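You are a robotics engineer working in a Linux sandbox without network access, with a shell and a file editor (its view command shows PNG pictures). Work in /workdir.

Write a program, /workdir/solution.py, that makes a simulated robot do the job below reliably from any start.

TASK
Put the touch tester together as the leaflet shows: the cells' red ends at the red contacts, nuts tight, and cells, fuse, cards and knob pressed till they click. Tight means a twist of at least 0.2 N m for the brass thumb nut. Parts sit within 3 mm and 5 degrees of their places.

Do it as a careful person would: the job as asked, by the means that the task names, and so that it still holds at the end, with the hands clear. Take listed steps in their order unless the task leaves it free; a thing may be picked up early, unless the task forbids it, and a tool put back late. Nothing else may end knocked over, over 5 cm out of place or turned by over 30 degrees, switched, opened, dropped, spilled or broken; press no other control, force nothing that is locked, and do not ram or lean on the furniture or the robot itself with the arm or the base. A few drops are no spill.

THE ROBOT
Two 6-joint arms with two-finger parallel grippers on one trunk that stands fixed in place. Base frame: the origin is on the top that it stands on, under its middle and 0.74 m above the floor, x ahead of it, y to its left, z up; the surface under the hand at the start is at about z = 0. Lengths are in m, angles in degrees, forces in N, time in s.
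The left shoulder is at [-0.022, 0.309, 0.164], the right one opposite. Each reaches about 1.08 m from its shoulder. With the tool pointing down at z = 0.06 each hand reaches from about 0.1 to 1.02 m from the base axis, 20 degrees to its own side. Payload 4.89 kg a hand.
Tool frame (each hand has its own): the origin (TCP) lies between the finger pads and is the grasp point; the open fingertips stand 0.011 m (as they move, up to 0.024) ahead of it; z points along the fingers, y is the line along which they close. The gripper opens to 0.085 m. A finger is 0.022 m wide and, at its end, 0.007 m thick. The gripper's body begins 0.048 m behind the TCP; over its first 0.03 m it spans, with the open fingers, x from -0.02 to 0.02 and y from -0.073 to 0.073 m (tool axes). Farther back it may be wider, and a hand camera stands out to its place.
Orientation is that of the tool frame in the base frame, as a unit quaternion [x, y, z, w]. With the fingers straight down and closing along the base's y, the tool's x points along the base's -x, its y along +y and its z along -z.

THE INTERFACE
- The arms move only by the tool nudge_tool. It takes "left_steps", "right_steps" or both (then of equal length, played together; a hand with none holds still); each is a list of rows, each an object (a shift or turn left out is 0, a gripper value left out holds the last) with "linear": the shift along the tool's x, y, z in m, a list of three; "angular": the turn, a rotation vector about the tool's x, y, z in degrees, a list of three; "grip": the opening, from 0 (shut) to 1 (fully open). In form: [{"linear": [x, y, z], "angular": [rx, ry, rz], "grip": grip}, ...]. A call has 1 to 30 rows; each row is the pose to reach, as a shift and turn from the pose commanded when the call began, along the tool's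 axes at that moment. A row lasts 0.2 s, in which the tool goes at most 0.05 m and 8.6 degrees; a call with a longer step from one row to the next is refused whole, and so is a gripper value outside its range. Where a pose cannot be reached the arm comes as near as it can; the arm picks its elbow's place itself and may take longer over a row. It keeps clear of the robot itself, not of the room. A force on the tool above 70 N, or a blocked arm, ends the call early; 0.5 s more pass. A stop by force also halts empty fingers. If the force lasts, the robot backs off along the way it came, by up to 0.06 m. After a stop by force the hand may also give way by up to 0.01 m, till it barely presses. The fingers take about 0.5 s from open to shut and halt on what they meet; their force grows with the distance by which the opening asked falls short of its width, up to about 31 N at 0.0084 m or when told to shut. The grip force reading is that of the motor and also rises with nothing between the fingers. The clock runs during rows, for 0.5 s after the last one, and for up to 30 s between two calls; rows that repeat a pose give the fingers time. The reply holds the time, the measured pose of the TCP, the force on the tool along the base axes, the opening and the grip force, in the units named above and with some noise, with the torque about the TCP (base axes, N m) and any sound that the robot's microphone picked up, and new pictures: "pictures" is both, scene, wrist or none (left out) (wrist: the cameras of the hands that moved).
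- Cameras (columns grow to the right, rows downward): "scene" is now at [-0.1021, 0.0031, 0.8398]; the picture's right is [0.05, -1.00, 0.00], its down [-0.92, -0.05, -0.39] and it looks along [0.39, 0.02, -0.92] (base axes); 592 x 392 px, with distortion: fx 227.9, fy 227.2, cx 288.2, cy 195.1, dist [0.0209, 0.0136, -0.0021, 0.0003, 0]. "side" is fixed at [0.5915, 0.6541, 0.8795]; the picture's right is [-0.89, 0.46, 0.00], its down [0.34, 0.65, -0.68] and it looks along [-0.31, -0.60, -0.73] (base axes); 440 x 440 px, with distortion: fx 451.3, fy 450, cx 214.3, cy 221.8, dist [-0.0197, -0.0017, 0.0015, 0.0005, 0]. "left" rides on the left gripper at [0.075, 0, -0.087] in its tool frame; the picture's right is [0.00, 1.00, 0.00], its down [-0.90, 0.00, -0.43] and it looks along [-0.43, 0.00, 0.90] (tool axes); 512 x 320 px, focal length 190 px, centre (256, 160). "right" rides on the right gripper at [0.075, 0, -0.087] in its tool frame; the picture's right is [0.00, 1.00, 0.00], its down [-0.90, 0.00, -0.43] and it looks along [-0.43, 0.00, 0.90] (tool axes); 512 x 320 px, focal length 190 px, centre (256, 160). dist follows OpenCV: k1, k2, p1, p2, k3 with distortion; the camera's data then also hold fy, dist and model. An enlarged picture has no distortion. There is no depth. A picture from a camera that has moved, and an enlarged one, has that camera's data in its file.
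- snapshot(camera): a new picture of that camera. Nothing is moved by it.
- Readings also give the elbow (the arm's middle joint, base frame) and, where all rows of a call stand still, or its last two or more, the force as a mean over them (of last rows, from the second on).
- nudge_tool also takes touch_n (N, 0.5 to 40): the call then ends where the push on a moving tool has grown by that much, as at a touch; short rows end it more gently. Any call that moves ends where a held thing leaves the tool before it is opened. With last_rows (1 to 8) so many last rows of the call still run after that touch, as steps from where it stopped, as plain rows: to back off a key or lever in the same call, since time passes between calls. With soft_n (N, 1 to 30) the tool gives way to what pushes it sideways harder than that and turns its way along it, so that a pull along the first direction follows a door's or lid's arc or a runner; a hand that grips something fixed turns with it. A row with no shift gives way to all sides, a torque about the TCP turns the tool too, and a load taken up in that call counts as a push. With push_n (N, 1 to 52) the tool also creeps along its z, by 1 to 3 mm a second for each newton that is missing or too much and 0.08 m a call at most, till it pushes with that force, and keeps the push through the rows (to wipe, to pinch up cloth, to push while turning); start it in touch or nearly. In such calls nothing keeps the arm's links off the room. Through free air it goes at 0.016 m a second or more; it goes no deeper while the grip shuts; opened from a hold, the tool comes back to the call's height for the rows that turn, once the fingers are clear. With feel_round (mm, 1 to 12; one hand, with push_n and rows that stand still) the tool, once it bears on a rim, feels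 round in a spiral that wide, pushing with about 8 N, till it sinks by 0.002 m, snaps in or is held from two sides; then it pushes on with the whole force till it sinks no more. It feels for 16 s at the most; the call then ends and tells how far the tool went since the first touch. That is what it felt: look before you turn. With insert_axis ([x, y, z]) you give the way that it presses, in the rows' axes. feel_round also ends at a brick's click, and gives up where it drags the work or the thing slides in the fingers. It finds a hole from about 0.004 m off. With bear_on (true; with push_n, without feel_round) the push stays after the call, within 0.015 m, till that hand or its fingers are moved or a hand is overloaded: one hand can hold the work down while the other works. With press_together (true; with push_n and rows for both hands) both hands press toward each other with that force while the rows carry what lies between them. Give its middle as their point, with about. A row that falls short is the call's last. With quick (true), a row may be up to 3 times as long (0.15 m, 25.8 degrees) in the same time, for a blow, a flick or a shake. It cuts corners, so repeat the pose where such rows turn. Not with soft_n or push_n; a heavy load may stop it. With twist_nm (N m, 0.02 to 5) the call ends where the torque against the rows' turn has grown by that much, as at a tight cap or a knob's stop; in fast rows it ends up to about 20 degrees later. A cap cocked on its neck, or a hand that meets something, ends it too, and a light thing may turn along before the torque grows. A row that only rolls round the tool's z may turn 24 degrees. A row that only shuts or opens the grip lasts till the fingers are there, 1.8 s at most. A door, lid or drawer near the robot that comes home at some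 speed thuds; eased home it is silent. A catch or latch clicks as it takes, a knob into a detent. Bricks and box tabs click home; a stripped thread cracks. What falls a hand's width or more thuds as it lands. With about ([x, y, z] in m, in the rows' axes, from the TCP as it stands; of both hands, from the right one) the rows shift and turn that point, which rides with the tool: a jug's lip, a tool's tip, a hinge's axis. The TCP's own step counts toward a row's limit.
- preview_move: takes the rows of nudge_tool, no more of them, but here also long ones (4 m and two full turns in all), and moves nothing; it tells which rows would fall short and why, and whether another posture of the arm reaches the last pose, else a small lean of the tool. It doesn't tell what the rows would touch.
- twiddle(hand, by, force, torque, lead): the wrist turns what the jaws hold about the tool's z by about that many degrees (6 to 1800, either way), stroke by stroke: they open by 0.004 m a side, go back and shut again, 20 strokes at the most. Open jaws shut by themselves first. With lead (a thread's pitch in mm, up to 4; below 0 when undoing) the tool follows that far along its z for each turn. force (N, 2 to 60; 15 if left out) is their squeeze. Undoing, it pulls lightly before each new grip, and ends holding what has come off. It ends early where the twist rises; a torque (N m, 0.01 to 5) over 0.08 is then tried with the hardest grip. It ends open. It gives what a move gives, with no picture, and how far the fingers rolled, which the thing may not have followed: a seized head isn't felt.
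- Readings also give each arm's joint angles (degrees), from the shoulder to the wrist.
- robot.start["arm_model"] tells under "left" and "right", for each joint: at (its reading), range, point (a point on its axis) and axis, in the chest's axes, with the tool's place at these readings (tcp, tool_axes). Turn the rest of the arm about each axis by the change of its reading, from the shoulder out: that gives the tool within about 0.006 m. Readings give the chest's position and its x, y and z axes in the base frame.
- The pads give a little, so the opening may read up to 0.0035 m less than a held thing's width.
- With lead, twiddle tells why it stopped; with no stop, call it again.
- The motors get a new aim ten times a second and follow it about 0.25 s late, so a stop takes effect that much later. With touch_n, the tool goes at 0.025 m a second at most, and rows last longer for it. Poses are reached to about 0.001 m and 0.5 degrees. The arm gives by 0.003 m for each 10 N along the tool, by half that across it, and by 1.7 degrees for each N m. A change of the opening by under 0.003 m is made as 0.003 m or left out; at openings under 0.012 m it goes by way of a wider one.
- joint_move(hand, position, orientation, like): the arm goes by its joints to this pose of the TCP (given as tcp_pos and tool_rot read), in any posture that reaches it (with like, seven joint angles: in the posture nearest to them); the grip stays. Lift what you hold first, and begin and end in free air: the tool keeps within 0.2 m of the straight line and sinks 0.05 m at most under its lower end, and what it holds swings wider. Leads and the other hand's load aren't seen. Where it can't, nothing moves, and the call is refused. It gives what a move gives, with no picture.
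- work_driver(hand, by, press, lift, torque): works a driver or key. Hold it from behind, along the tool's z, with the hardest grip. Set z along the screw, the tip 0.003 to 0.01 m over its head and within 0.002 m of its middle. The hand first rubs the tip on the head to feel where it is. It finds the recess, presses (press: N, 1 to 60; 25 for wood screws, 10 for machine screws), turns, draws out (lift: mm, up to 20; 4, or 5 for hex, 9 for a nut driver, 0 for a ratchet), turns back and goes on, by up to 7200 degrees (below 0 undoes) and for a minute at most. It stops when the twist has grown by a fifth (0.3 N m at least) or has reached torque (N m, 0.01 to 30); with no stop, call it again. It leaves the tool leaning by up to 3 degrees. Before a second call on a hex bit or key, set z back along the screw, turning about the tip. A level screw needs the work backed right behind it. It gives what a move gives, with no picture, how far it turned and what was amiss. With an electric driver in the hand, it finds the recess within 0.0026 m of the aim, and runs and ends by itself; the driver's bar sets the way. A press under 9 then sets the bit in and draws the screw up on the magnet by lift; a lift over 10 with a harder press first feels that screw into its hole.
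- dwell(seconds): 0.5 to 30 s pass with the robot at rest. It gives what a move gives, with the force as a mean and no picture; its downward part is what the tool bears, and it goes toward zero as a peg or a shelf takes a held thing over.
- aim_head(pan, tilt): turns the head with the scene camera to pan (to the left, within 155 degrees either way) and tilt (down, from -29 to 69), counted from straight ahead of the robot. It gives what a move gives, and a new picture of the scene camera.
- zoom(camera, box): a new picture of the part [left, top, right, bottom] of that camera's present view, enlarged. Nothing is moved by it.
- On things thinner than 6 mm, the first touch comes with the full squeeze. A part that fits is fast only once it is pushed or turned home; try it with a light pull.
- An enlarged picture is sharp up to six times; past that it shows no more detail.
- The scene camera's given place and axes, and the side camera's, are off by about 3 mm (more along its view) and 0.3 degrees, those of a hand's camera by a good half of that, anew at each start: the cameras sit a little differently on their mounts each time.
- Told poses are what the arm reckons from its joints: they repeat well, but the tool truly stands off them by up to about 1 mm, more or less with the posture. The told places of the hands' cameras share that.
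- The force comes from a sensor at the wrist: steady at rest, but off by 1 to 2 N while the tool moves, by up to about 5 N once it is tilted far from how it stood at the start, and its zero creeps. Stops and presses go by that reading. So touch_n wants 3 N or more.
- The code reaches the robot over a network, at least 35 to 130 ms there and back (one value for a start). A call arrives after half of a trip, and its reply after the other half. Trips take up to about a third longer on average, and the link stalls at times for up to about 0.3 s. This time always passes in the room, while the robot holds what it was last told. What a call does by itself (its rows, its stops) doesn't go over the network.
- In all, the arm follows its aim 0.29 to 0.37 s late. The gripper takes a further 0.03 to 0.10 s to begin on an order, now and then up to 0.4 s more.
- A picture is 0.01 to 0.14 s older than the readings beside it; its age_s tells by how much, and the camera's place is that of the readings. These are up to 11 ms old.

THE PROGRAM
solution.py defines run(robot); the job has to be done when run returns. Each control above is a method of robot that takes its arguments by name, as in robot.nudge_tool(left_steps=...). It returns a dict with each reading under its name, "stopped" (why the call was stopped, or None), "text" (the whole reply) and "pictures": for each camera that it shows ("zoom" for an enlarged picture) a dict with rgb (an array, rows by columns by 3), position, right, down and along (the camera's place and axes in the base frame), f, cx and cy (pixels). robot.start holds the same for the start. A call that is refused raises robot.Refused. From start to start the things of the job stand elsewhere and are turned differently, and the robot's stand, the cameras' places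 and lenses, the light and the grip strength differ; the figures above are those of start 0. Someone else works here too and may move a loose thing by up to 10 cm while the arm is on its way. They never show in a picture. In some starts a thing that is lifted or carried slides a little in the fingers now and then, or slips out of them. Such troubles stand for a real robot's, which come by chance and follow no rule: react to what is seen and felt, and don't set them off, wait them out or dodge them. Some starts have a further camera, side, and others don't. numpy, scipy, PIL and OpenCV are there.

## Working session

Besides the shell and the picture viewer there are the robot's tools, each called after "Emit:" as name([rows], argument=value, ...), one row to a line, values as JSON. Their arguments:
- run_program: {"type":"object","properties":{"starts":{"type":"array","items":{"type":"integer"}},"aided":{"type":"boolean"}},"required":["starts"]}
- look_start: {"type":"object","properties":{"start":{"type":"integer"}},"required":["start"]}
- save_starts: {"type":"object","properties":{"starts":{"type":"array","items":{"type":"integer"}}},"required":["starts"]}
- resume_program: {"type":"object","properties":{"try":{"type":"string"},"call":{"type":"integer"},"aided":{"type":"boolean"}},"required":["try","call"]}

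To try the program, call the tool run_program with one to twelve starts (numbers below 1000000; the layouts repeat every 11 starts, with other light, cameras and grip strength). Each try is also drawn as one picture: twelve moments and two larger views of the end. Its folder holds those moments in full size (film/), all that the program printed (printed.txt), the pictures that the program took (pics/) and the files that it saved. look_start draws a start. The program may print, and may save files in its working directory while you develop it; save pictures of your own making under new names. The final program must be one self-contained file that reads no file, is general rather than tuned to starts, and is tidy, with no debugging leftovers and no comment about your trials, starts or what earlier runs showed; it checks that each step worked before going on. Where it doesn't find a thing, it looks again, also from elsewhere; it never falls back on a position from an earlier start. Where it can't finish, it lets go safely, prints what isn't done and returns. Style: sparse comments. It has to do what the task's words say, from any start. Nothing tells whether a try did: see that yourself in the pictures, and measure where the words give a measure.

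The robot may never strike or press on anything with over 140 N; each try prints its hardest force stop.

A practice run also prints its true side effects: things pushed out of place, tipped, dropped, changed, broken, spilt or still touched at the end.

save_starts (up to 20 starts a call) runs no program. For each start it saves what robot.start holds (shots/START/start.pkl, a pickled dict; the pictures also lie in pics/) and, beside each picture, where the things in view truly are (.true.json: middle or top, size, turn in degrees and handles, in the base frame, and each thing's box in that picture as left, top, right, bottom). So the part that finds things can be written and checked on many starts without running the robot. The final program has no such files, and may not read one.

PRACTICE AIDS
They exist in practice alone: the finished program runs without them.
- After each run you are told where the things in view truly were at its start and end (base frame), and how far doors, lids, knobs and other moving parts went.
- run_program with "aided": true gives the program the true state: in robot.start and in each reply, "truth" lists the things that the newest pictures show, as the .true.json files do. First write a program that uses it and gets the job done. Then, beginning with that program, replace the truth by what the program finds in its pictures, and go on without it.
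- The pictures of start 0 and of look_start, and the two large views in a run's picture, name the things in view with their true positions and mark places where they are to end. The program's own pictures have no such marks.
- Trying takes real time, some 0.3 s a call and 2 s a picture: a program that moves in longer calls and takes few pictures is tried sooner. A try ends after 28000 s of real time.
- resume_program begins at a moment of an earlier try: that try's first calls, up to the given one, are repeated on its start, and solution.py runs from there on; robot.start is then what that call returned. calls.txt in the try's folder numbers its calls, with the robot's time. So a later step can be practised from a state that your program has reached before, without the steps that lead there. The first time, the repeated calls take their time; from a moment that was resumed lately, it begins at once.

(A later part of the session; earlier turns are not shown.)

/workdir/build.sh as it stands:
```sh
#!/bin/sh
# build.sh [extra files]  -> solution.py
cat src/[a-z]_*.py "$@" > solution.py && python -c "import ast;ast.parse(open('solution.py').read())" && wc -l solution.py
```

```bash
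cd /workdir && grep -n "mat_colour" -B6 -A10 solution.py | sed -n 1,120p
```

```text
1009-
1010-HUES = {MAT: (172, 202, 0.17, 0.43), RED: (335, 371, 0.4, 1.1), ORANGE: (11, 35, 0.4, 1.1), YELLOW: (35, 68, 0.33, 1.1),
1011-        GREEN: (95, 160, 0.15, 1.1), BLUE: (210, 245, 0.46, 1.1), PURPLE: (250, 305, 0.3, 1.1)}
1012-MAT_RGB = np.array([75.0, 101.0, 105.0])
1013-
1014-
1015:def mat_colour(views):
1016-    """How a camera shows the mat, which covers most of the bench and sets the white balance."""
1017-    spots, pixels = grid(np.arange(0, 0.45, 0.004), np.arange(-0.6, 0.6, 0.004), [0]), []
1018-    for view in views:
1019-        shown = spots[view.inside(view.project(spots), 3)]
1020-        x, y = view.project(shown[~view.blocked(shown)]).astype(int).T
1021-        pixels.append(cv2.blur(view.rgb.astype(np.float32), (5, 5))[y, x])
1022-    pixels = np.vstack(pixels)
1023-    mat = np.median(pixels, axis=0)
1024-    for _ in range(2):
1025-        h, s, v = cv2.cvtColor((pixels * MAT_RGB / mat).astype(np.float32)[None], cv2.COLOR_RGB2HSV)[0].T
--
1515-        for bearing, radius in stops:
1516-            out, side = (rot(EZ * (bearing + a)) @ EX * arm.chain.flip for a in (0, 90 if bearing < 0 else -90))
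1517-            spot = pose(arm.chain.base * (1, 1, 0) + out * radius + EZ * height, frame(-EZ, side))
1518-            if self.use(arm).free(spot[None], 0.02)[0] and arm.go(spot):
1519-                views.append(arm.overview())
1520-        if arm.mat is None and views:
1521:            arm.mat = mat_colour(views)
1522-            for view in views:
1523-                paint(view, arm.mat)
1524-        return views
1525-
1526-    def survey(self):
1527-        left, right = self.arms
1528-        views = self.sweep(left, SURVEY[::-1]) + self.sweep(right, SURVEY[:3])
1529-        self.room.chart(views)
1530-        self.room.outline()
1531-        views += self.sweep(right, SURVEY[3:])
```

Emit:
run_program(starts=[148,149,150,151,152,153,154,155,156,157,158,159])

```text
start 148: the program ran to its end; ended at 1382 s after 751 calls; force stops 0; side effects: none; picture: runs/061_start148/film.png
truly, at the start (base frame, m): touch tester chassis middle [0.175, -0.152, 0.026], turned -168.0 degrees; main board middle [0.199, -0.512, 0.031], turned 4.0 degrees; tester cover middle [0.244, 0.132, 0.014], turned -102.0 degrees; cell middle [0.231, -0.612, 0.009], turned 132.0 degrees; cell middle [0.336, -0.578, 0.009], turned 18.0 degrees; fuse middle [0.347, -0.464, 0.003], turned -13.0 degrees; brass thumb nut middle [0.071, 0.237, 0.007], turned 60.0 degrees; brass thumb nut middle [0.32, 0.313, 0.007], turned 165.0 degrees; round knob middle [0.383, 0.223, 0.008], turned 109.0 degrees; red model card middle [0.362, -0.235, 0.026], turned -88.0 degrees; blue model card middle [0.365, -0.331, 0.026], turned -88.0 degrees; yellow model card middle [0.364, -0.299, 0.026], turned -88.0 degrees; white model card middle [0.36, -0.204, 0.026], turned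 -88.0 degrees; tester leaflet middle [0.531, -0.146, 0.133], turned -88.0 degrees; sealed ampelvo carton middle [0.611, 0.16, 0.051], turned -91.0 degrees; cell rest middle [0.207, -0.525, 0.007], turned -101.0 degrees
truly, at the end (base frame, m): touch tester chassis middle [0.174, -0.153, 0.026], turned -167.0 degrees; main board middle [0.18, -0.181, 0.034], turned -167.0 degrees; tester cover middle [0.174, -0.152, 0.05], turned -167.0 degrees; cell middle [0.111, -0.114, 0.021], turned -167.0 degrees; cell middle [0.213, -0.09, 0.021], turned -167.0 degrees; fuse middle [0.162, -0.102, 0.021], turned 13.0 degrees; brass thumb nut middle [0.255, -0.113, 0.046], turned 52.0 degrees; brass thumb nut middle [0.084, -0.153, 0.046], turned 51.0 degrees; round knob middle [0.122, -0.195, 0.049], turned 64.0 degrees; red model card middle [0.23, -0.17, 0.041], turned 13.0 degrees; blue model card middle [0.202, -0.176, 0.041], turned 13.0 degrees; yellow model card middle [0.175, -0.183, 0.041], turned 12.0 degrees; white model card middle [0.148, -0.189, 0.041], turned 13.0 degrees; sealed cragfil carton middle [0.617, -0.585, 0.052], turned -92.0 degrees; sealed cragfil carton middle [0.621, -0.455, 0.052], turned -89.0 degrees; sealed ampelvo carton middle [0.615, 0.415, 0.051], turned -90.0 degrees

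start 149: the program ran to its end; ended at 1332 s after 735 calls; force stops 0; side effects: none; picture: runs/061_start149/film.png
truly, at the start (base frame, m): touch tester chassis middle [0.296, -0.053, 0.026], turned -100.0 degrees; main board middle [0.087, -0.216, 0.031], turned -170.0 degrees; tester cover middle [0.329, 0.231, 0.014], turned 90.0 degrees; cell middle [0.355, -0.543, 0.009], turned -104.0 degrees; cell middle [0.428, -0.395, 0.009], turned 78.0 degrees; fuse middle [0.385, -0.245, 0.003], turned 77.0 degrees; brass thumb nut middle [0.096, 0.298, 0.007], turned 39.0 degrees; brass thumb nut middle [0.173, 0.187, 0.007], turned -100.0 degrees; round knob middle [0.192, 0.453, 0.008], turned 48.0 degrees; red model card middle [0.308, -0.242, 0.026], turned -90.0 degrees; blue model card middle [0.308, -0.338, 0.026], turned -90.0 degrees; yellow model card middle [0.308, -0.306, 0.026], turned -90.0 degrees; white model card middle [0.308, -0.211, 0.026], turned -90.0 degrees; sealed cragfil carton middle [0.623, -0.61, 0.052], turned -88.0 degrees; sealed cragfil carton middle [0.617, -0.485, 0.052], turned -92.0 degrees; sealed cragfil carton middle [0.621, -0.355, 0.052], turned -89.0 degrees
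truly, at the end (base frame, m): touch tester chassis middle [0.295, -0.052, 0.026], turned -100.0 degrees; main board middle [0.325, -0.057, 0.034], turned -100.0 degrees; tester cover middle [0.295, -0.051, 0.05], turned -99.0 degrees; cell middle [0.235, -0.095, 0.021], turned -99.0 degrees; cell middle [0.252, 0.008, 0.021], turned -99.0 degrees; fuse middle [0.244, -0.043, 0.021], turned 80.0 degrees; brass thumb nut middle [0.261, -0.135, 0.046], turned 31.0 degrees; brass thumb nut middle [0.29, 0.038, 0.046], turned -121.0 degrees; round knob middle [0.315, -0.116, 0.049], turned -29.0 degrees; red model card middle [0.333, -0.007, 0.041], turned -99.0 degrees; blue model card middle [0.329, -0.035, 0.041], turned -99.0 degrees; yellow model card middle [0.324, -0.062, 0.041], turned -99.0 degrees; white model card middle [0.319, -0.09, 0.041], turned -99.0 degrees; sealed ampelvo carton middle [0.615, 0.515, 0.051], turned -90.0 degrees; sealed cragfil carton middle [0.617, -0.485, 0.052], turned -92.0 degrees; sealed cragfil carton middle [0.623, -0.61, 0.052], turned -88.0 degrees

start 150: the program ran to its end; ended at 1661 s after 826 calls; force stops 0; side effects: none; picture: runs/061_start150/film.png
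truly, at the start (base frame, m): touch tester chassis middle [0.22, 0.141, 0.026], turned -84.0 degrees; main board middle [0.124, -0.093, 0.025], turned -174.0 degrees; tester cover middle [0.297, 0.407, 0.014], turned 77.0 degrees; cell middle [0.11, -0.201, 0.009], turned 25.0 degrees; cell middle [0.249, -0.305, 0.009], turned -34.0 degrees; fuse middle [0.247, -0.076, 0.008], turned 0.0 degrees; brass thumb nut middle [0.257, 0.572, 0.007], turned 31.0 degrees; brass thumb nut middle [0.339, 0.57, 0.007], turned -79.0 degrees; round knob middle [0.382, 0.62, 0.008], turned 126.0 degrees; red model card middle [0.373, 0.02, 0.026], turned -90.0 degrees; blue model card middle [0.372, -0.076, 0.026], turned -90.0 degrees; yellow model card middle [0.372, -0.044, 0.026], turned -90.0 degrees; white model card middle [0.373, 0.051, 0.026], turned -90.0 degrees; tester leaflet middle [0.531, 0.162, 0.133], turned -87.0 degrees; slotted card holder middle [0.372, -0.013, 0.009], turned -90.0 degrees; sealed cragfil carton middle [0.621, -0.155, 0.052], turned -89.0 degrees
truly, at the end (base frame, m): touch tester chassis middle [0.217, 0.142, 0.026], turned -84.0 degrees; main board middle [0.246, 0.145, 0.034], turned -84.0 degrees; tester cover middle [0.217, 0.141, 0.05], turned -84.0 degrees; cell middle [0.171, 0.085, 0.021], turned -84.0 degrees; brass thumb nut middle [0.206, 0.052, 0.046], turned -176.0 degrees; brass thumb nut middle [0.187, 0.227, 0.046], turned 170.0 degrees; round knob middle [0.253, 0.085, 0.049], turned 16.0 degrees; red model card middle [0.241, 0.195, 0.041], turned -84.0 degrees; blue model card middle [0.244, 0.167, 0.041], turned -84.0 degrees; yellow model card middle [0.247, 0.139, 0.041], turned -84.0 degrees; white model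 card middle [0.25, 0.111, 0.041], turned -84.0 degrees; sealed ampelvo carton middle [0.611, 0.46, 0.051], turned -92.0 degrees; sealed ampelvo carton middle [0.619, 0.59, 0.051], turned -88.0 degrees; sealed cragfil carton middle [0.623, -0.41, 0.052], turned -88.0 degrees; sealed ampelvo carton middle [0.615, 0.715, 0.051], turned -90.0 degrees; sealed cragfil carton middle [0.617, -0.285, 0.052], turned -93.0 degrees
Trying again: the board slipped out of the fingers.
Trying again: the left arm was stopped on its way: stopped in row 2 (left hand): the held thing left the tool; the commanded pose is now the measured one.
Trying again: the nut slipped out of the fingers.

start 151: the program ran to its end; ended at 1372 s after 748 calls; force stops 0; side effects: none; picture: runs/061_start151/film.png
truly, at the start (base frame, m): touch tester chassis middle [0.229, 0.039, 0.026], turned -10.0 degrees; main board middle [0.096, -0.174, 0.02], turned 117.0 degrees; tester cover middle [0.234, 0.279, 0.014], turned -94.0 degrees; cell middle [0.401, -0.417, 0.009], turned -133.0 degrees; cell middle [0.416, -0.243, 0.009], turned 23.0 degrees; fuse middle [0.383, -0.155, 0.003], turned -159.0 degrees; brass thumb nut middle [0.01, 0.276, 0.007], turned 50.0 degrees; brass thumb nut middle [0.243, 0.55, 0.007], turned -168.0 degrees; round knob middle [0.161, 0.482, 0.008], turned 78.0 degrees; red model card middle [0.308, -0.143, 0.026], turned -90.0 degrees; blue model card middle [0.308, -0.239, 0.026], turned -90.0 degrees; yellow model card middle [0.308, -0.207, 0.026], turned -90.0 degrees; white model card middle [0.308, -0.111, 0.026], turned -90.0 degrees; sealed cragfil carton middle [0.623, -0.51, 0.052], turned -88.0 degrees; tester leaflet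 middle [0.56, 0.04, 0.133], turned -78.0 degrees; sealed cragfil carton middle [0.617, -0.385, 0.052], turned -93.0 degrees
truly, at the end (base frame, m): touch tester chassis middle [0.229, 0.04, 0.026], turned -11.0 degrees; main board middle [0.234, 0.07, 0.034], turned -11.0 degrees; tester cover middle [0.228, 0.041, 0.05], turned -11.0 degrees; cell middle [0.27, -0.021, 0.021], turned -11.0 degrees; cell middle [0.168, -0.001, 0.021], turned -11.0 degrees; fuse middle [0.219, -0.011, 0.021], turned -11.0 degrees; brass thumb nut middle [0.138, 0.037, 0.046], turned 74.0 degrees; brass thumb nut middle [0.311, 0.004, 0.046], turned 74.0 degrees; round knob middle [0.293, 0.059, 0.049], turned -39.0 degrees; red model card middle [0.185, 0.08, 0.041], turned -11.0 degrees; blue model card middle [0.212, 0.074, 0.041], turned -11.0 degrees; yellow model card middle [0.24, 0.069, 0.041], turned -11.0 degrees; white model card middle [0.267, 0.064, 0.041], turned -11.0 degrees; sealed ampelvo carton middle [0.619, 0.49, 0.051], turned -88.0 degrees; sealed cragfil carton middle [0.623, -0.51, 0.052], turned -88.0 degrees; sealed ampelvo carton middle [0.615, 0.615, 0.051], turned -90.0 degrees
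Trying again: there is no way to the nut.

start 152: the program ran to its end; ended at 1478 s after 783 calls; force stops 0; side effects: none; picture: runs/061_start152/film.png
truly, at the start (base frame, m): touch tester chassis middle [0.257, 0.155, 0.026], turned 81.0 degrees; main board middle [0.142, -0.101, 0.026], turned -10.0 degrees; tester cover middle [0.247, 0.406, 0.014], turned -96.0 degrees; cell middle [0.126, -0.243, 0.013], turned -18.0 degrees; cell middle [0.47, -0.149, 0.009], turned 165.0 degrees; fuse middle [0.378, -0.039, 0.003], turned 79.0 degrees; brass thumb nut middle [0.217, 0.6, 0.007], turned -49.0 degrees; brass thumb nut middle [0.465, 0.462, 0.007], turned -16.0 degrees; round knob middle [0.323, 0.587, 0.008], turned -56.0 degrees; red model card middle [0.308, -0.038, 0.026], turned -84.0 degrees; blue model card middle [0.318, -0.134, 0.026], turned -84.0 degrees; yellow model card middle [0.315, -0.102, 0.026], turned -84.0 degrees; white model card middle [0.305, -0.007, 0.026], turned -84.0 degrees; tester leaflet middle [0.559, 0.165, 0.133], turned -94.0 degrees; sealed ampelvo carton middle [0.611, 0.46, 0.051], turned -92.0 degrees; sealed ampelvo carton middle [0.619, 0.59, 0.051], turned -88.0 degrees
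truly, at the end (base frame, m): touch tester chassis middle [0.255, 0.157, 0.026], turned 81.0 degrees; main board middle [0.225, 0.162, 0.034], turned 81.0 degrees; tester cover middle [0.256, 0.157, 0.05], turned 81.0 degrees; cell middle [0.298, 0.097, 0.021], turned 80.0 degrees; fuse middle [0.306, 0.149, 0.021], turned -99.0 degrees; brass thumb nut middle [0.261, 0.067, 0.046], turned -178.0 degrees; brass thumb nut middle [0.289, 0.241, 0.046], turned -60.0 degrees; round knob middle [0.235, 0.221, 0.049], turned 164.0 degrees; red model card middle [0.217, 0.113, 0.041], turned -99.0 degrees; blue model card middle [0.222, 0.14, 0.041], turned -99.0 degrees; yellow model card middle [0.226, 0.168, 0.041], turned -99.0 degrees; white model card middle [0.231, 0.196, 0.041], turned -99.0 degrees; sealed ampelvo carton middle [0.611, 0.46, 0.051], turned -92.0 degrees; sealed ampelvo carton middle [0.619, 0.59, 0.051], turned -88.0 degrees; sealed cragfil carton middle [0.623, -0.41, 0.052], turned -88.0 degrees; sealed ampelvo carton middle [0.615, 0.715, 0.051], turned -90.0 degrees

start 153: the program ran to its end; ended at 1438 s after 740 calls; force stops 0; side effects: none; picture: runs/061_start153/film.png
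truly, at the start (base frame, m): touch tester chassis middle [0.295, -0.161, 0.026], turned -94.0 degrees; main board middle [0.069, -0.584, 0.02], turned 84.0 degrees; tester cover middle [0.224, 0.131, 0.014], turned -110.0 degrees; cell middle [0.301, -0.588, 0.009], turned -41.0 degrees; cell middle [0.471, -0.497, 0.009], turned 83.0 degrees; fuse middle [0.386, -0.306, 0.003], turned -26.0 degrees; brass thumb nut middle [0.209, 0.341, 0.007], turned -160.0 degrees; brass thumb nut middle [0.46, 0.211, 0.007], turned -62.0 degrees; round knob middle [0.168, 0.292, 0.008], turned 54.0 degrees; red model card middle [0.304, -0.35, 0.026], turned -91.0 degrees; blue model card middle [0.303, -0.446, 0.026], turned -91.0 degrees; yellow model card middle [0.304, -0.414, 0.026], turned -91.0 degrees; white model card middle [0.304, -0.319, 0.026], turned -91.0 degrees; tester leaflet middle [0.553, -0.156, 0.133], turned -79.0 degrees; cell rest middle [0.158, -0.515, 0.007], turned -79.0 degrees; sealed ampelvo carton middle [0.611, 0.16, 0.051], turned -92.0 degrees
truly, at the end (base frame, m): touch tester chassis middle [0.293, -0.161, 0.026], turned -94.0 degrees; main board middle [0.323, -0.163, 0.034], turned -94.0 degrees; tester cover middle [0.292, -0.161, 0.05], turned -94.0 degrees; cell middle [0.245, -0.105, 0.021], turned -94.0 degrees; cell middle [0.237, -0.209, 0.021], turned -94.0 degrees; fuse middle [0.241, -0.157, 0.021], turned -94.0 degrees; brass thumb nut middle [0.279, -0.072, 0.046], turned 146.0 degrees; brass thumb nut middle [0.267, -0.247, 0.046], turned 159.0 degrees; round knob middle [0.319, -0.223, 0.049], turned 167.0 degrees; red model card middle [0.327, -0.113, 0.041], turned -94.0 degrees; blue model card middle [0.325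, -0.14, 0.041], turned -94.0 degrees; yellow model card middle [0.323, -0.169, 0.041], turned -94.0 degrees; white model card middle [0.321, -0.197, 0.041], turned -94.0 degrees; sealed cragfil carton middle [0.617, -0.585, 0.052], turned -93.0 degrees; sealed cragfil carton middle [0.621, -0.455, 0.052], turned -89.0 degrees; slotted card holder middle [0.304, -0.381, 0.009], turned -90.0 degrees

start 154: the program ran to its end; ended at 1439 s after 729 calls; force stops 0; side effects: none; picture: runs/061_start154/film.png
truly, at the start (base frame, m): touch tester chassis middle [0.29, -0.072, 0.026], turned 2.0 degrees; main board middle [0.388, -0.285, 0.018], turned 83.0 degrees; tester cover middle [0.19, 0.16, 0.014], turned -80.0 degrees; cell middle [0.349, -0.478, 0.009], turned 29.0 degrees; cell middle [0.434, -0.414, 0.009], turned 166.0 degrees; brass thumb nut middle [0.171, 0.34, 0.007], turned 112.0 degrees; brass thumb nut middle [0.262, 0.338, 0.007], turned 140.0 degrees; round knob middle [0.218, 0.45, 0.008], turned -176.0 degrees; red model card middle [0.308, -0.242, 0.026], turned -90.0 degrees; blue model card middle [0.308, -0.338, 0.026], turned -90.0 degrees; yellow model card middle [0.308, -0.306, 0.026], turned -90.0 degrees; white model card middle [0.308, -0.211, 0.026], turned -90.0 degrees; tester leaflet middle [0.583, -0.031, 0.133], turned -81.0 degrees; sealed cragfil carton middle [0.617, -0.485, 0.052], turned -92.0 degrees; sealed cragfil carton middle [0.621, -0.355, 0.052], turned -89.0 degrees; sealed cragfil carton middle [0.623, -0.61, 0.052], turned -88.0 degrees
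truly, at the end (base frame, m): touch tester chassis middle [0.289, -0.071, 0.026], turned 2.0 degrees; main board middle [0.289, -0.041, 0.034], turned 2.0 degrees; tester cover middle [0.29, -0.071, 0.05], turned 2.0 degrees; cell middle [0.239, -0.124, 0.021], turned 2.0 degrees; cell middle [0.343, -0.121, 0.021], turned 2.0 degrees; brass thumb nut middle [0.202, -0.094, 0.046], turned 92.0 degrees; brass thumb nut middle [0.378, -0.088, 0.046], turned 91.0 degrees; round knob middle [0.349, -0.039, 0.049], turned 165.0 degrees; red model card middle [0.238, -0.043, 0.041], turned 2.0 degrees; blue model card middle [0.266, -0.042, 0.041], turned 2.0 degrees; yellow model card middle [0.295, -0.041, 0.041], turned 2.0 degrees; white model card middle [0.322, -0.04, 0.041], turned 2.0 degrees; sealed ampelvo carton middle [0.615, 0.515, 0.051], turned -90.0 degrees; sealed cragfil carton middle [0.617, -0.485, 0.052], turned -92.0 degrees; sealed cragfil carton middle [0.623, -0.61, 0.052], turned -88.0 degrees; cell rest middle [0.253, -0.425, 0.007], turned -90.0 degrees

start 155: the program ran to its end; ended at 1442 s after 760 calls; force stops 0; side effects: none; picture: runs/061_start155/film.png
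truly, at the start (base frame, m): touch tester chassis middle [0.218, 0.006, 0.026], turned -18.0 degrees; main board middle [0.04, -0.215, 0.028], turned -3.0 degrees; tester cover middle [0.219, 0.249, 0.014], turned -88.0 degrees; cell middle [0.288, -0.458, 0.009], turned -126.0 degrees; cell middle [0.345, -0.406, 0.009], turned 40.0 degrees; fuse middle [0.362, -0.248, 0.003], turned 127.0 degrees; brass thumb nut middle [0.289, 0.418, 0.007], turned -91.0 degrees; brass thumb nut middle [0.24, 0.515, 0.007], turned -4.0 degrees; round knob middle [0.349, 0.426, 0.008], turned -157.0 degrees; red model card middle [0.247, -0.183, 0.026], turned -87.0 degrees; blue model card middle [0.252, -0.279, 0.026], turned -87.0 degrees; yellow model card middle [0.25, -0.247, 0.026], turned -87.0 degrees; white model card middle [0.246, -0.152, 0.026], turned -87.0 degrees; tester leaflet middle [0.514, 0.011, 0.133], turned -104.0 degrees; sealed cragfil carton middle [0.571, -0.305, 0.052], turned -89.0 degrees; sealed cragfil carton middle [0.567, -0.435, 0.052], turned -93.0 degrees
truly, at the end (base frame, m): touch tester chassis middle [0.245, 0.005, 0.026], turned -18.0 degrees; main board middle [0.254, 0.034, 0.034], turned -18.0 degrees; tester cover middle [0.244, 0.005, 0.05], turned -18.0 degrees; cell middle [0.278, -0.06, 0.021], turned -18.0 degrees; cell middle [0.179, -0.028, 0.021], turned -18.0 degrees; brass thumb nut middle [0.155, 0.014, 0.046], turned 177.0 degrees; brass thumb nut middle [0.322, -0.041, 0.046], turned -111.0 degrees; round knob middle [0.311, 0.016, 0.049], turned 140.0 degrees; red model card middle [0.206, 0.05, 0.041], turned -18.0 degrees; blue model card middle [0.233, 0.041, 0.041], turned -18.0 degrees; yellow model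 card middle [0.259, 0.032, 0.041], turned -18.0 degrees; white model card middle [0.286, 0.024, 0.041], turned -18.0 degrees; sealed ampelvo carton middle [0.565, 0.565, 0.051], turned -90.0 degrees; sealed cragfil carton middle [0.573, -0.56, 0.052], turned -88.0 degrees; sealed cragfil carton middle [0.567, -0.435, 0.052], turned -93.0 degrees; sealed ampelvo carton middle [0.569, 0.44, 0.051], turned -88.0 degrees
Trying again: there is no way to the board.
Trying again: there is no way to the board.

start 156: the program ran to its end; ended at 1461 s after 822 calls; force stops 0; side effects: none; picture: runs/061_start156/film.png
truly, at the start (base frame, m): touch tester chassis middle [0.308, 0.058, 0.026], turned -82.0 degrees; main board middle [0.083, -0.174, 0.026], turned -84.0 degrees; tester cover middle [0.309, 0.31, 0.014], turned -7.0 degrees; cell middle [0.16, -0.343, 0.009], turned 65.0 degrees; cell middle [0.254, -0.208, 0.009], turned 116.0 degrees; fuse middle [0.293, -0.132, 0.003], turned -85.0 degrees; brass thumb nut middle [0.355, 0.555, 0.007], turned 74.0 degrees; brass thumb nut middle [0.376, 0.473, 0.007], turned 126.0 degrees; round knob middle [0.199, 0.441, 0.008], turned -107.0 degrees; red model card middle [0.387, -0.147, 0.026], turned -82.0 degrees; blue model card middle [0.401, -0.242, 0.026], turned -82.0 degrees; yellow model card middle [0.396, -0.21, 0.026], turned -82.0 degrees; white model card middle [0.382, -0.116, 0.026], turned -82.0 degrees; sealed cragfil carton middle [0.621, -0.255, 0.052], turned -89.0 degrees; tester leaflet middle [0.559, 0.029, 0.133], turned -94.0 degrees; sealed ampelvo carton middle [0.611, 0.36, 0.051], turned -92.0 degrees
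truly, at the end (base frame, m): touch tester chassis middle [0.307, 0.058, 0.026], turned -82.0 degrees; main board middle [0.337, 0.062, 0.034], turned -82.0 degrees; tester cover middle [0.307, 0.058, 0.05], turned -82.0 degrees; cell middle [0.263, -0.001, 0.021], turned -82.0 degrees; cell middle [0.248, 0.102, 0.021], turned -82.0 degrees; fuse middle [0.256, 0.05, 0.021], turned -81.0 degrees; brass thumb nut middle [0.3, -0.032, 0.046], turned -44.0 degrees; brass thumb nut middle [0.274, 0.142, 0.046], turned 15.0 degrees; round knob middle [0.345, 0.003, 0.049], turned -168.0 degrees; red model card middle [0.33, 0.112, 0.041], turned -82.0 degrees; blue model card middle [0.334, 0.084, 0.041], turned -82.0 degrees; yellow model card middle [0.338, 0.057, 0.041], turned -82.0 degrees; white model card middle [0.342, 0.028, 0.041], turned -82.0 degrees; sealed ampelvo carton middle [0.619, 0.49, 0.051], turned -88.0 degrees; sealed cragfil carton middle [0.623, -0.51, 0.052], turned -88.0 degrees; sealed ampelvo carton middle [0.615, 0.615, 0.051], turned -90.0 degrees
Trying again: the board is no longer where it was.
Trying again: the right arm was stopped on its way: stopped in row 18 (right hand): the held thing left the tool; the commanded pose is now the measured one.
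Trying again: the nut slipped out of the fingers.

start 157: the program ran to its end; ended at 1359 s after 744 calls; force stops 1, the hardest at 70 N; side effects: none; picture: runs/061_start157/film.png
truly, at the start (base frame, m): touch tester chassis middle [0.3, 0.01, 0.026], turned -91.0 degrees; main board middle [0.111, -0.165, 0.018], turned -88.0 degrees; tester cover middle [0.329, 0.267, 0.014], turned -13.0 degrees; cell middle [0.189, -0.377, 0.009], turned 67.0 degrees; cell middle [0.323, -0.445, 0.011], turned -66.0 degrees; fuse middle [0.434, -0.132, 0.003], turned 59.0 degrees; brass thumb nut middle [0.062, 0.19, 0.007], turned 105.0 degrees; brass thumb nut middle [0.22, 0.449, 0.007], turned 23.0 degrees; round knob middle [0.116, 0.317, 0.008], turned 15.0 degrees; red model card middle [0.322, -0.204, 0.026], turned -88.0 degrees; blue model card middle [0.326, -0.3, 0.026], turned -88.0 degrees; yellow model card middle [0.324, -0.268, 0.026], turned -88.0 degrees; white model card middle [0.32, -0.173, 0.026], turned -88.0 degrees; tester leaflet middle [0.574, -0.006, 0.133], turned -89.0 degrees; sealed cragfil carton middle [0.617, -0.435, 0.052], turned -92.0 degrees; sealed cragfil carton middle [0.623, -0.56, 0.052], turned -88.0 degrees
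truly, at the end (base frame, m): touch tester chassis middle [0.298, 0.011, 0.026], turned -91.0 degrees; main board middle [0.328, 0.011, 0.034], turned -91.0 degrees; tester cover middle [0.299, 0.012, 0.05], turned -91.0 degrees; cell middle [0.245, -0.039, 0.021], turned -91.0 degrees; fuse middle [0.246, 0.013, 0.021], turned 89.0 degrees; brass thumb nut middle [0.28, 0.1, 0.046], turned 126.0 degrees; brass thumb nut middle [0.276, -0.076, 0.046], turned -66.0 degrees; round knob middle [0.327, -0.049, 0.049], turned -6.0 degrees; red model card middle [0.329, 0.061, 0.041], turned -91.0 degrees; blue model card middle [0.329, 0.033, 0.041], turned -91.0 degrees; yellow model card middle [0.328, 0.005, 0.041], turned -91.0 degrees; white model card middle [0.327, -0.023, 0.041], turned -91.0 degrees; sealed ampelvo carton middle [0.615, 0.565, 0.051], turned -90.0 degrees; cell rest middle [0.362, -0.388, 0.007], turned -81.0 degrees; sealed cragfil carton middle [0.623, -0.56, 0.052], turned -88.0 degrees; sealed ampelvo carton middle [0.619, 0.44, 0.051], turned -88.0 degrees

start 158: the program ran to its end; ended at 1492 s after 814 calls; force stops 0; side effects: none; picture: runs/061_start158/film.png
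truly, at the start (base frame, m): touch tester chassis middle [0.306, -0.057, 0.026], turned 178.0 degrees; main board middle [0.068, -0.134, 0.028], turned -146.0 degrees; tester cover middle [0.198, 0.223, 0.014], turned -171.0 degrees; cell middle [0.303, -0.42, 0.013], turned -3.0 degrees; cell middle [0.402, -0.4, 0.009], turned 12.0 degrees; fuse middle [0.358, -0.265, 0.003], turned -152.0 degrees; brass thumb nut middle [0.194, 0.394, 0.007], turned -33.0 degrees; brass thumb nut middle [0.319, 0.423, 0.007], turned -95.0 degrees; round knob middle [0.403, 0.342, 0.008], turned 100.0 degrees; red model card middle [0.3, -0.245, 0.026], turned -94.0 degrees; blue model card middle [0.294, -0.34, 0.026], turned -94.0 degrees; yellow model card middle [0.296, -0.308, 0.026], turned -94.0 degrees; white model card middle [0.302, -0.214, 0.026], turned -94.0 degrees; tester leaflet middle [0.592, -0.062, 0.133], turned -84.0 degrees; sealed cragfil carton middle [0.617, -0.485, 0.052], turned -92.0 degrees; sealed cragfil carton middle [0.623, -0.61, 0.052], turned -88.0 degrees
truly, at the end (base frame, m): touch tester chassis middle [0.306, -0.056, 0.026], turned 178.0 degrees; main board middle [0.304, -0.086, 0.034], turned 178.0 degrees; tester cover middle [0.305, -0.055, 0.05], turned 177.0 degrees; cell middle [0.256, -0.002, 0.021], turned 178.0 degrees; cell middle [0.36, -0.006, 0.021], turned 178.0 degrees; fuse middle [0.308, -0.004, 0.021], turned -3.0 degrees; brass thumb nut middle [0.394, -0.04, 0.046], turned -170.0 degrees; round knob middle [0.244, -0.083, 0.049], turned 78.0 degrees; red model card middle [0.354, -0.088, 0.041], turned -2.0 degrees; blue model card middle [0.326, -0.087, 0.041], turned -3.0 degrees; yellow model card middle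 [0.298, -0.085, 0.041], turned -3.0 degrees; white model card middle [0.27, -0.084, 0.041], turned -2.0 degrees; sealed ampelvo carton middle [0.615, 0.515, 0.051], turned -90.0 degrees; sealed cragfil carton middle [0.617, -0.485, 0.052], turned -92.0 degrees; cell rest middle [0.287, -0.417, 0.007], turned -96.0 degrees; sealed cragfil carton middle [0.623, -0.61, 0.052], turned -88.0 degrees
Trying again: the cell slipped out of the fingers.
Trying again: the fingers met something beside the cell.
Trying again: the nut slipped out of the fingers.

start 159: the program ran to its end; ended at 1368 s after 743 calls; force stops 0; side effects: none; picture: runs/061_start159/film.png
truly, at the start (base frame, m): touch tester chassis middle [0.175, -0.152, 0.026], turned -168.0 degrees; main board middle [0.199, -0.512, 0.031], turned 4.0 degrees; tester cover middle [0.244, 0.132, 0.014], turned -102.0 degrees; cell middle [0.231, -0.612, 0.009], turned 132.0 degrees; cell middle [0.336, -0.578, 0.009], turned 18.0 degrees; fuse middle [0.347, -0.464, 0.003], turned -13.0 degrees; brass thumb nut middle [0.071, 0.237, 0.007], turned 60.0 degrees; brass thumb nut middle [0.32, 0.313, 0.007], turned 165.0 degrees; round knob middle [0.383, 0.223, 0.008], turned 109.0 degrees; red model card middle [0.362, -0.235, 0.026], turned -88.0 degrees; blue model card middle [0.365, -0.331, 0.026], turned -88.0 degrees; yellow model card middle [0.364, -0.299, 0.026], turned -88.0 degrees; white model card middle [0.36, -0.204, 0.026], turned -88.0 degrees; tester leaflet middle [0.531, -0.146, 0.133], turned -88.0 degrees; sealed ampelvo carton middle [0.611, 0.16, 0.051], turned -91.0 degrees; slotted card holder middle [0.363, -0.268, 0.009], turned -88.0 degrees
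truly, at the end (base frame, m): touch tester chassis middle [0.174, -0.152, 0.026], turned -166.0 degrees; main board middle [0.181, -0.181, 0.034], turned -166.0 degrees; tester cover middle [0.174, -0.152, 0.05], turned -166.0 degrees; cell middle [0.112, -0.114, 0.021], turned -166.0 degrees; cell middle [0.213, -0.089, 0.021], turned -167.0 degrees; fuse middle [0.162, -0.102, 0.021], turned 13.0 degrees; brass thumb nut middle [0.255, -0.112, 0.046], turned 57.0 degrees; brass thumb nut middle [0.084, -0.154, 0.046], turned 54.0 degrees; round knob middle [0.123, -0.195, 0.049], turned 62.0 degrees; red model card middle [0.23, -0.169, 0.041], turned 13.0 degrees; blue model card middle [0.202, -0.176, 0.041], turned 13.0 degrees; yellow model card middle [0.175, -0.183, 0.041], turned 14.0 degrees; white model card middle [0.148, -0.189, 0.041], turned 13.0 degrees; sealed cragfil carton middle [0.617, -0.585, 0.052], turned -92.0 degrees; sealed cragfil carton middle [0.621, -0.455, 0.052], turned -89.0 degrees; sealed ampelvo carton middle [0.615, 0.415, 0.051], turned -90.0 degrees
```

```bash
cd /workdir && python exp/check.py 061 "150 0.217 0.142 -84; 152 0.255 0.157 81; 154 0.289 -0.071 2; 155 0.245 0.005 -18; 157 0.298 0.011 -91; 158 0.306 -0.056 178" && ls v/c*.png; ls runs/061_start157; grep -n -i "stop" runs/061_start157/calls.txt | head -40
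```

```text
150 ['281', '339', '355', '358', '373']
152 ['258', '317', '320', '336']
154 ['231', '296', '309', '312', '316', '327']
155 ['294', '341', '344', '348', '359']
157 ['248', '295', '298', '302', '313']
158 ['308', '318', '370', '373', '387']
v/c0.png
v/c1.png
calls.txt
film
film.png
pics
printed.txt
solution.py
```

View /workdir/v/c0.png

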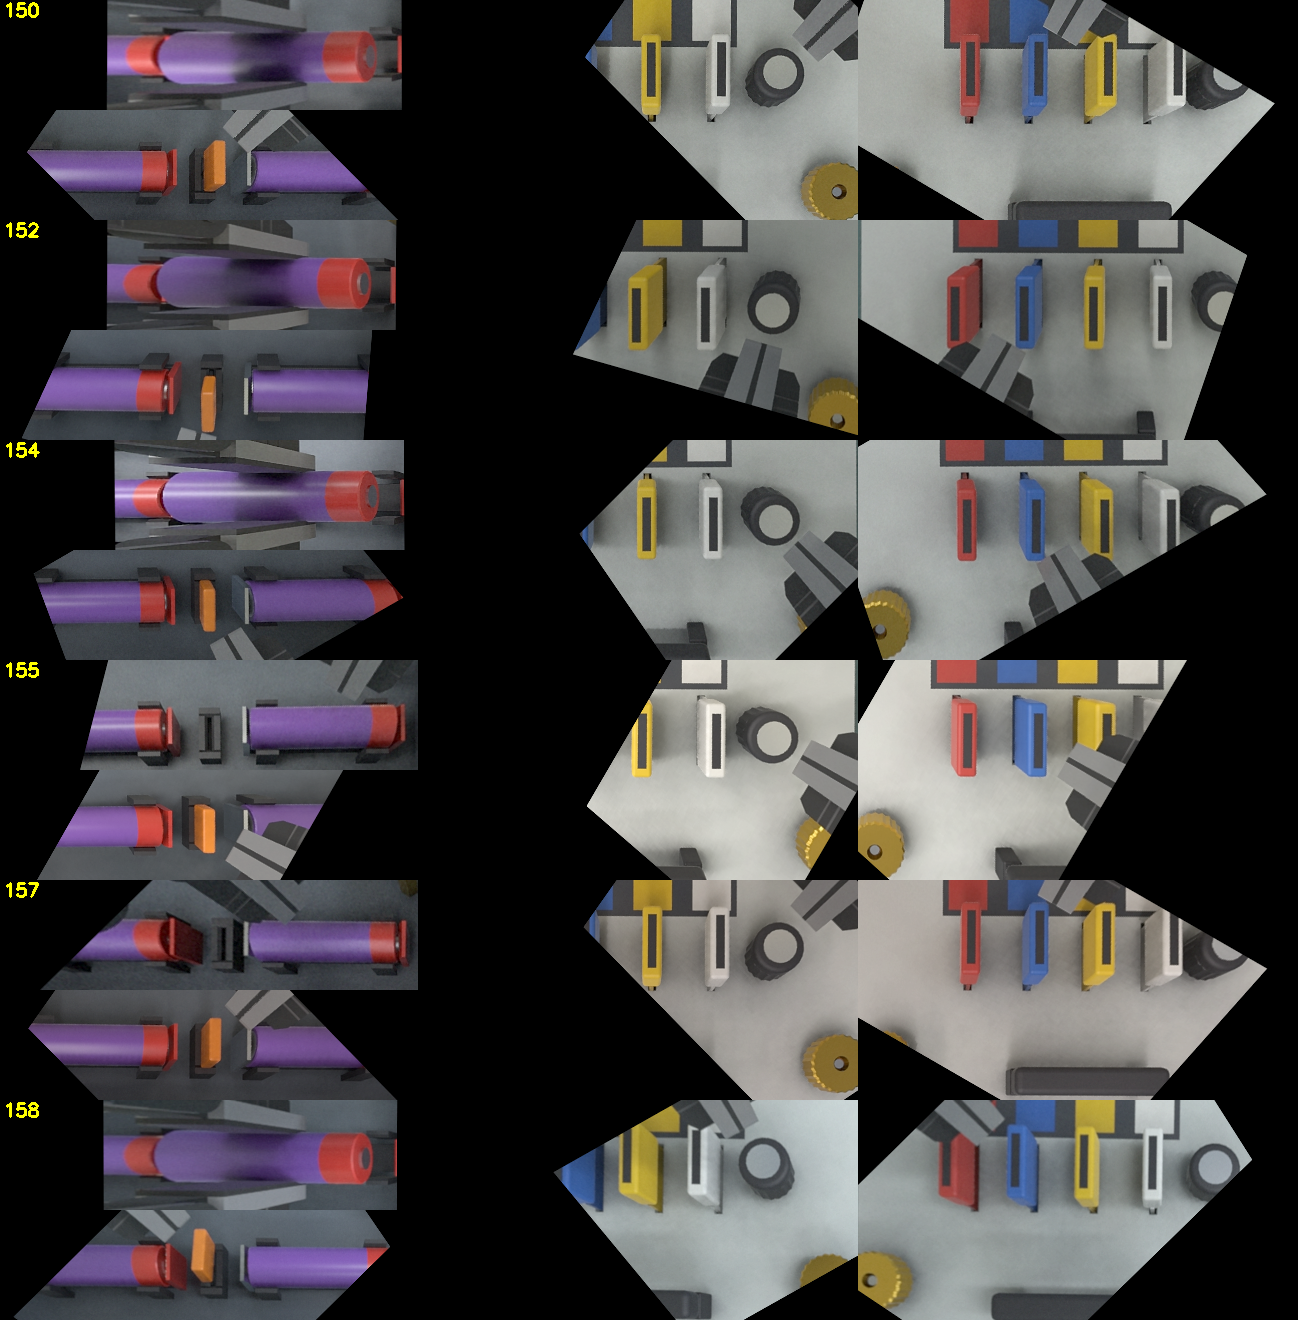

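```bash
cd /workdir && cat exp/check.py; head -5 runs/061_start157/calls.txt | cut -c1-300; cat runs/061_start157/printed.txt
```

```text
# check.py RUN "start x y yaw; ..." : top views of the cell bay before the cover and of the finished top
import sys,glob,json,numpy as np,cv2
run=sys.argv[1]; rows=[]
def top(f,x,y,yaw,z,box,s):
    c=json.load(open(f[:-3]+'json')); im=cv2.imread(f)
    u,v=np.meshgrid(np.arange(box[0],box[2],1/s),np.arange(box[3],box[1],-1/s))
    a=np.radians(yaw); P=np.stack([x+(u*np.cos(a)-v*np.sin(a))/1e3,y+(u*np.sin(a)+v*np.cos(a))/1e3,0*u+z],-1)-c['position']
    d=P@np.array(c['along']); U=c['f']*(P@np.array(c['right']))/d+c['cx']; V=c['f']*(P@np.array(c['down']))/d+c['cy']
    U[d<0.02]=-9
    return cv2.remap(im,U.astype('f4'),V.astype('f4'),cv2.INTER_LINEAR), c['f']/max(np.median(d),1e-3), (U>0)&(U<im.shape[1])&(V>0)&(V<im.shape[0])
for item in sys.argv[2].split(';'):
    st,x,y,yaw=item.split(); x,y,yaw=float(x),float(y),float(yaw)
    d=glob.glob(f'/workdir/runs/{run}_start{st}')[0]
    fs=sorted(glob.glob(d+'/pics/*zoom.png'),key=lambda f:int(f.split('/')[-1].split('_')[0]))
    sc=[]
    for f in fs:
        im,res,ok=top(f,x,y,yaw,0.026,(-50,-60,50,-44),0.5); h=cv2.cvtColor(im,cv2.COLOR_BGR2HSV)
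        m=(h[...,0]>122)&(h[...,0]<150)&(h[...,1]>90)&(h[...,2]>30); sc.append((min(m[:,:18].mean(),m[:,32:].mean()),ok[:,20:30].mean()))
    k=[i for i,(s,o) in enumerate(sc) if s>0.08 and o>0.95]
    print(st,[fs[i].split('/')[-1][:3] for i in k])
    a=[top(fs[i],x,y,yaw,0.025,(-95,-75,95,-25),2.2)[0] for i in k[:1]+k[-1:]] or [np.zeros((110,418,3),'u1')]*2
    a=np.vstack(a)
    b=[top(f,x,y,yaw,0.045,(-100,-35,100,65),2.2)[0][:a.shape[0]] for f in fs[-2:]]
    row=np.hstack([a]+b); row=(255*(row/255)**0.75).astype('u1'); cv2.putText(row,st,(3,16),0,0.6,(0,255,255),2); rows.append(row)
for i in range(0,len(rows),6): cv2.imwrite(f'/workdir/v/c{i//6}.png',np.vstack(rows[i:i+6]))
1 1.1 s nudge_tool
2 2.2 s nudge_tool
3 2.3 s preview_move
4 5.8 s nudge_tool
5 5.9 s preview_move
```

```bash
cd /workdir && cat exp/dev.py exp/trace.py exp/rec.py exp/full.py | head -150; ./build.sh exp/dev.py exp/trace.py exp/rec.py exp/full.py
```

```text
import pickle, os, time
class Spy:
    """dev wrapper: counts calls, optional echo"""
    def __init__(self, robot, first=0):
        self.r, self.n, self.echo, self.start, self.Refused, self.last = robot, first, False, robot.start, robot.Refused, robot.start
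    def __getattr__(self, name):
        f = getattr(self.r, name)
        def g(**k):
            try: r = f(**k)
            except self.Refused as x:
                print('refused', name, x); raise
            self.n += 1
            if 'truth' in r: self.truth = r['truth']
            if name == 'preview_move':
                if 'every row is in reach' not in r['text']: print('preview:', r['text'][:160].replace('\n', ' '))
            elif name != 'zoom':
                self.last = r
                extra = [l for l in r['text'].split('\n') if not l.startswith(('t:', 'left_', 'right_', 'left joints', 'right joints', 'chest', 'head pan'))]
                extra = [l for l in extra if 'as much as was asked' not in l and not l.startswith(('hardest press', 'stops so far'))]
                if extra and (self.echo or r['stopped']): print('  [%d]' % self.n, name, '|', ' / '.join(extra)[:500])
            return r
        return g
def save_state(b, name):
    st = dict(n=b.spy.n, room=(b.room.mat, b.room.wall, b.room.cartons, b.room.leaflet),
              things=[(t.kind.name, t.T, t.seat) for t in b.room.things],
              arms=[dict(correction=a.correction, mount=a.mount, mat=a.mat, aim=a.aim) for a in b.arms],
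              extra={k: v for k, v in vars(b).items() if isinstance(v, (int, float))})
    pickle.dump(st, open(name + '.st', 'wb'))
    print('==', name, b.spy.n)
def load_state(cls, robot, path):
    st = pickle.load(open(path, 'rb')); spy = Spy(robot, st['n'])
    class R: pass
    base = pickle.load(open('/workdir/shots/0/start.pkl', 'rb'))
    spy.start = {**base, **{k: v for k, v in robot.start.items() if k not in ('pictures',)}}
    b = cls(spy); b.spy = spy
    b.room.mat, b.room.wall, b.room.cartons, b.room.leaflet = st['room']; b.room.chart([])
    for n, T, seat in st['things']:
        t = Thing(KINDS[n], T); t.seat = seat; b.room.add(t, [])
    for a, d in zip(b.arms, st['arms']):
        vars(a).update(d)
        if gap(a.aim, a.T)[0] > 0.0015: a.aim = a.T.copy()
    vars(b).update(st['extra'])
    return b
def ps(T): return '%s %s' % ((T[:3, 3] * 1000).round(1), rotvec(T[:3, :3]).round(1))
TN={'cover':'tester cover','chassis':'touch tester chassis','board':'main board','cell':'cell','nut':'brass thumb nut','knob':'round knob','fuse':'fuse'}
def tr(b, name):
    return [((np.array(t['centre']) * 1000).round(1).tolist(), round(t.get('yaw', 0), 1), t.get('tilt')) for t in getattr(b.spy, 'truth', []) if t['name'] == TN.get(name, name.replace(' card', ' model card'))]

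def rel(arm, goal): return '%s F %s' % (((arm.T[:3, 3] - goal[:3, 3]) * 1000).round(1), np.round(arm.force, 1))
def wrap(cls, name, after):
    f = getattr(cls, name)
    def g(self, *a, **k):
        pre = self.face().T.copy() if name == 'register' else None
        r = f(self, *a, **k); s = after(self, r, *a, **({'pre': pre} if pre is not None else {}))
        if s: print(s)
        return r
    setattr(cls, name, g)
def err(b, t):
    c = [np.array(x[0]) for x in tr(b, t.kind.name)]
    return min(((t.middle * 1000 - x).round(1) for x in c), key=np.linalg.norm) if c else '?'
def _sink(self, r, goal, h): self.goal = goal
wrap(Arm, 'sink', _sink)
wrap(Job, 'inspect', lambda b, r, t, arm, *a: f' [{b.spy.n}] inspect {t.kind.name} {arm.name} {r} {ps(t.T)} err {err(b, t)}')
wrap(Job, 'search', lambda b, r, kind, *a: f' [{b.spy.n}] search {kind.name} {(apply(r, kind.shape.middle) * 1000).round()} up {r[2, :3].round(2)} true {tr(b, kind.name)}')
def _gauge(b, r, arm):
    t = arm.load[0]; t.T = arm.T @ arm.load[1]; c = apply(arm.load[1], arm.grasp.centre) - apply(inv(arm.grasp.T), arm.grasp.centre)
    return f' [{b.spy.n}] gauge {r:.2f} slide {(c * 1000).round(1)} {rotvec((arm.load[1] @ arm.grasp.T)[:3, :3]).round(1)} err {err(b, t)}'
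wrap(Job, 'gauge', _gauge)
wrap(Job, 'take', lambda b, r, arm, t, grip, way: f' [{b.spy.n}] took {arm.name} w{grip.width}/{arm.width:.1f} lean {lean(way.T):.0f} c{way.cost:.0f}')
wrap(Job, 'lay_down', lambda b, r, arm, w: f' [{b.spy.n}] laid down at {(arm.T[:2, 3] * 1000).round()}')
wrap(Job, 'pass_on', lambda b, r, arm, g: f' [{b.spy.n}] passed w{arm.other.width:.1f}')
wrap(Job, 'register', lambda b, r, v, pre: gap(pre, b.face().T)[0] > 0.0009 and f' [{b.spy.n}] unit moved {ps(inv(pre) @ b.face().T)}')
wrap(Job, 'insert', lambda b, r, arm, place: f' [{b.spy.n}] insert {r} touch {arm.touch} end {rel(arm, arm.goal)} {arm.sounds}')
wrap(Job, 'press', lambda b, r, t: f' [{b.spy.n}] pressed {b.worker.name} {b.worker.touch} clicked {t.caught}')
wrap(Job, 'observe', lambda b, r, t, v: f' [{b.spy.n}] observe {r is not None and ps(r)}')
def state(robot, path):
    b = load_state(Job, robot, path); b.chassis = [t for t in b.room.things if t.kind.name == 'chassis'][0]
    for t in b.room.things:
        if t.seat is not None: t.seat = min((s for n, s in STEPS if n == t.kind.name), key=lambda s: np.abs(s - t.seat).sum())
    return b
def steps(b, ks):
    for k in ks:
        print('##', k, STEPS[k][0]); b.install(*STEPS[k]); save_state(b, 's%d' % (k + 1))

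_line = Arm.line
def line(self, goal, *a, **k):
    r = _line(self, goal, *a, **k)
    if k.get('touch_n') and hasattr(self, 'goal'): self.touch = rel(self, self.goal)
    return r
Arm.line = line
wrap(Job, 'aim_at', lambda b, r, arm, way, seat: r is not seat and f' [{b.spy.n}] pin at {ps(inv(seat) @ r)}')
_rec = Job.recover
def recover(b):
    _rec(b); print('   (touch', [getattr(a, 'touch', '') for a in b.arms], 'w', [round(a.width, 1) for a in b.arms], ')')
Job.recover = recover
wrap(Job, 'slide', lambda b, r, arm, t, grip, end: f' [{b.spy.n}] slid {arm.name} to {ps(t.T)} wanted {ps(end)} F {arm.force.round(1)}')
_best = Planner.best
def best(self):
    t0 = time.process_time(); p = _best(self)
    print('  plan', p and ('slide' if p.slide is not None else 'stage' if p.staging else 'pass' if p.meeting else 'direct', p.arm.name, 'w%.1f' % p.grip.width, 'g%.0f t%.0f' % (p.grip.cost, p.take.cost)), '%.0fs' % (time.process_time() - t0), 'at', ps(inv(Job.me.chassis.T) @ self.thing.T))
    return p
Planner.best = best

import sys
EVENTS = []; DEPTH = [0]
def tagged(f, name):
    def g(w):
        s = f(w); s.tag = (name, w); return s
    return g
gripper_shape, finger_shape = tagged(gripper_shape, 'gripper_shape'), tagged(finger_shape, 'finger_shape')
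for _k, _v in list(globals().items()):
    if isinstance(_v, Shape): _v.tag = _k
for _k, _v in KINDS.items():
    if _v.standing and not hasattr(_v.standing, 'tag'): _v.standing.tag = 'KINDS["%s"].standing' % _k
for _k, _v in PIN_ENDS.items(): _v.tag = 'PIN_ENDS["%s"]' % _k
_picture = Arm.picture
def picture(self, *boxes):
    v = _picture(self, *boxes); n = self.robot.n
    v.calls, v.arm, v.width = list(range(n - len(boxes) + 1, n + 1)), self, self.width; return v
Arm.picture = picture
def pack(x):
    if isinstance(x, View): return dict(view=x.calls, T=x.T, tool=x.tool, bars=x.bars, mat=x.arm.mat, arm=x.arm.name, width=x.width, screens=pack(x.screens))
    if isinstance(x, Shape): return dict(shape=getattr(x, 'tag', None))
    if isinstance(x, Kind): return dict(kind=x.name)
    if isinstance(x, Thing): return dict(thing=x.kind.name, T=x.T.copy(), seat=x.seat)
    if isinstance(x, (list, tuple)): return [pack(y) for y in x]
    if isinstance(x, dict): return {k: pack(y) for k, y in x.items()}
    return None if callable(x) else x
def recorded(f):
    def g(*a, **k):
        DEPTH[0] += 1
        try: r = f(*a, **k)
        finally: DEPTH[0] -= 1
        fr = sys._getframe(1)
        while fr.f_code.co_name.startswith('<'): fr = fr.f_back
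        if not DEPTH[0] and fr.f_code.co_name != 'calibrate':
            spy = Job.me.spy
            EVENTS.append(dict(n=spy.n, by=fr.f_code.co_name, f=f.__name__, a=pack(a), k=pack(k), r=r,
                               truth=[(t['name'], t['centre'], t.get('yaw')) for t in getattr(spy, 'truth', [])]))
        return r
    return g
fit, refine, locate = recorded(fit), recorded(refine), recorded(locate)

_run = run; _init = Job.__init__; _install = Job.install
def __init__(self, robot): _init(self, robot); self.spy = robot; Job.me = self
Job.__init__ = __init__
def install(self, name, seat):
    k = len(STEPS) - len(self.pending); print('##', k, name); _install(self, name, seat); save_state(self, 's%d' % (k + 1))
2748 solution.py
```

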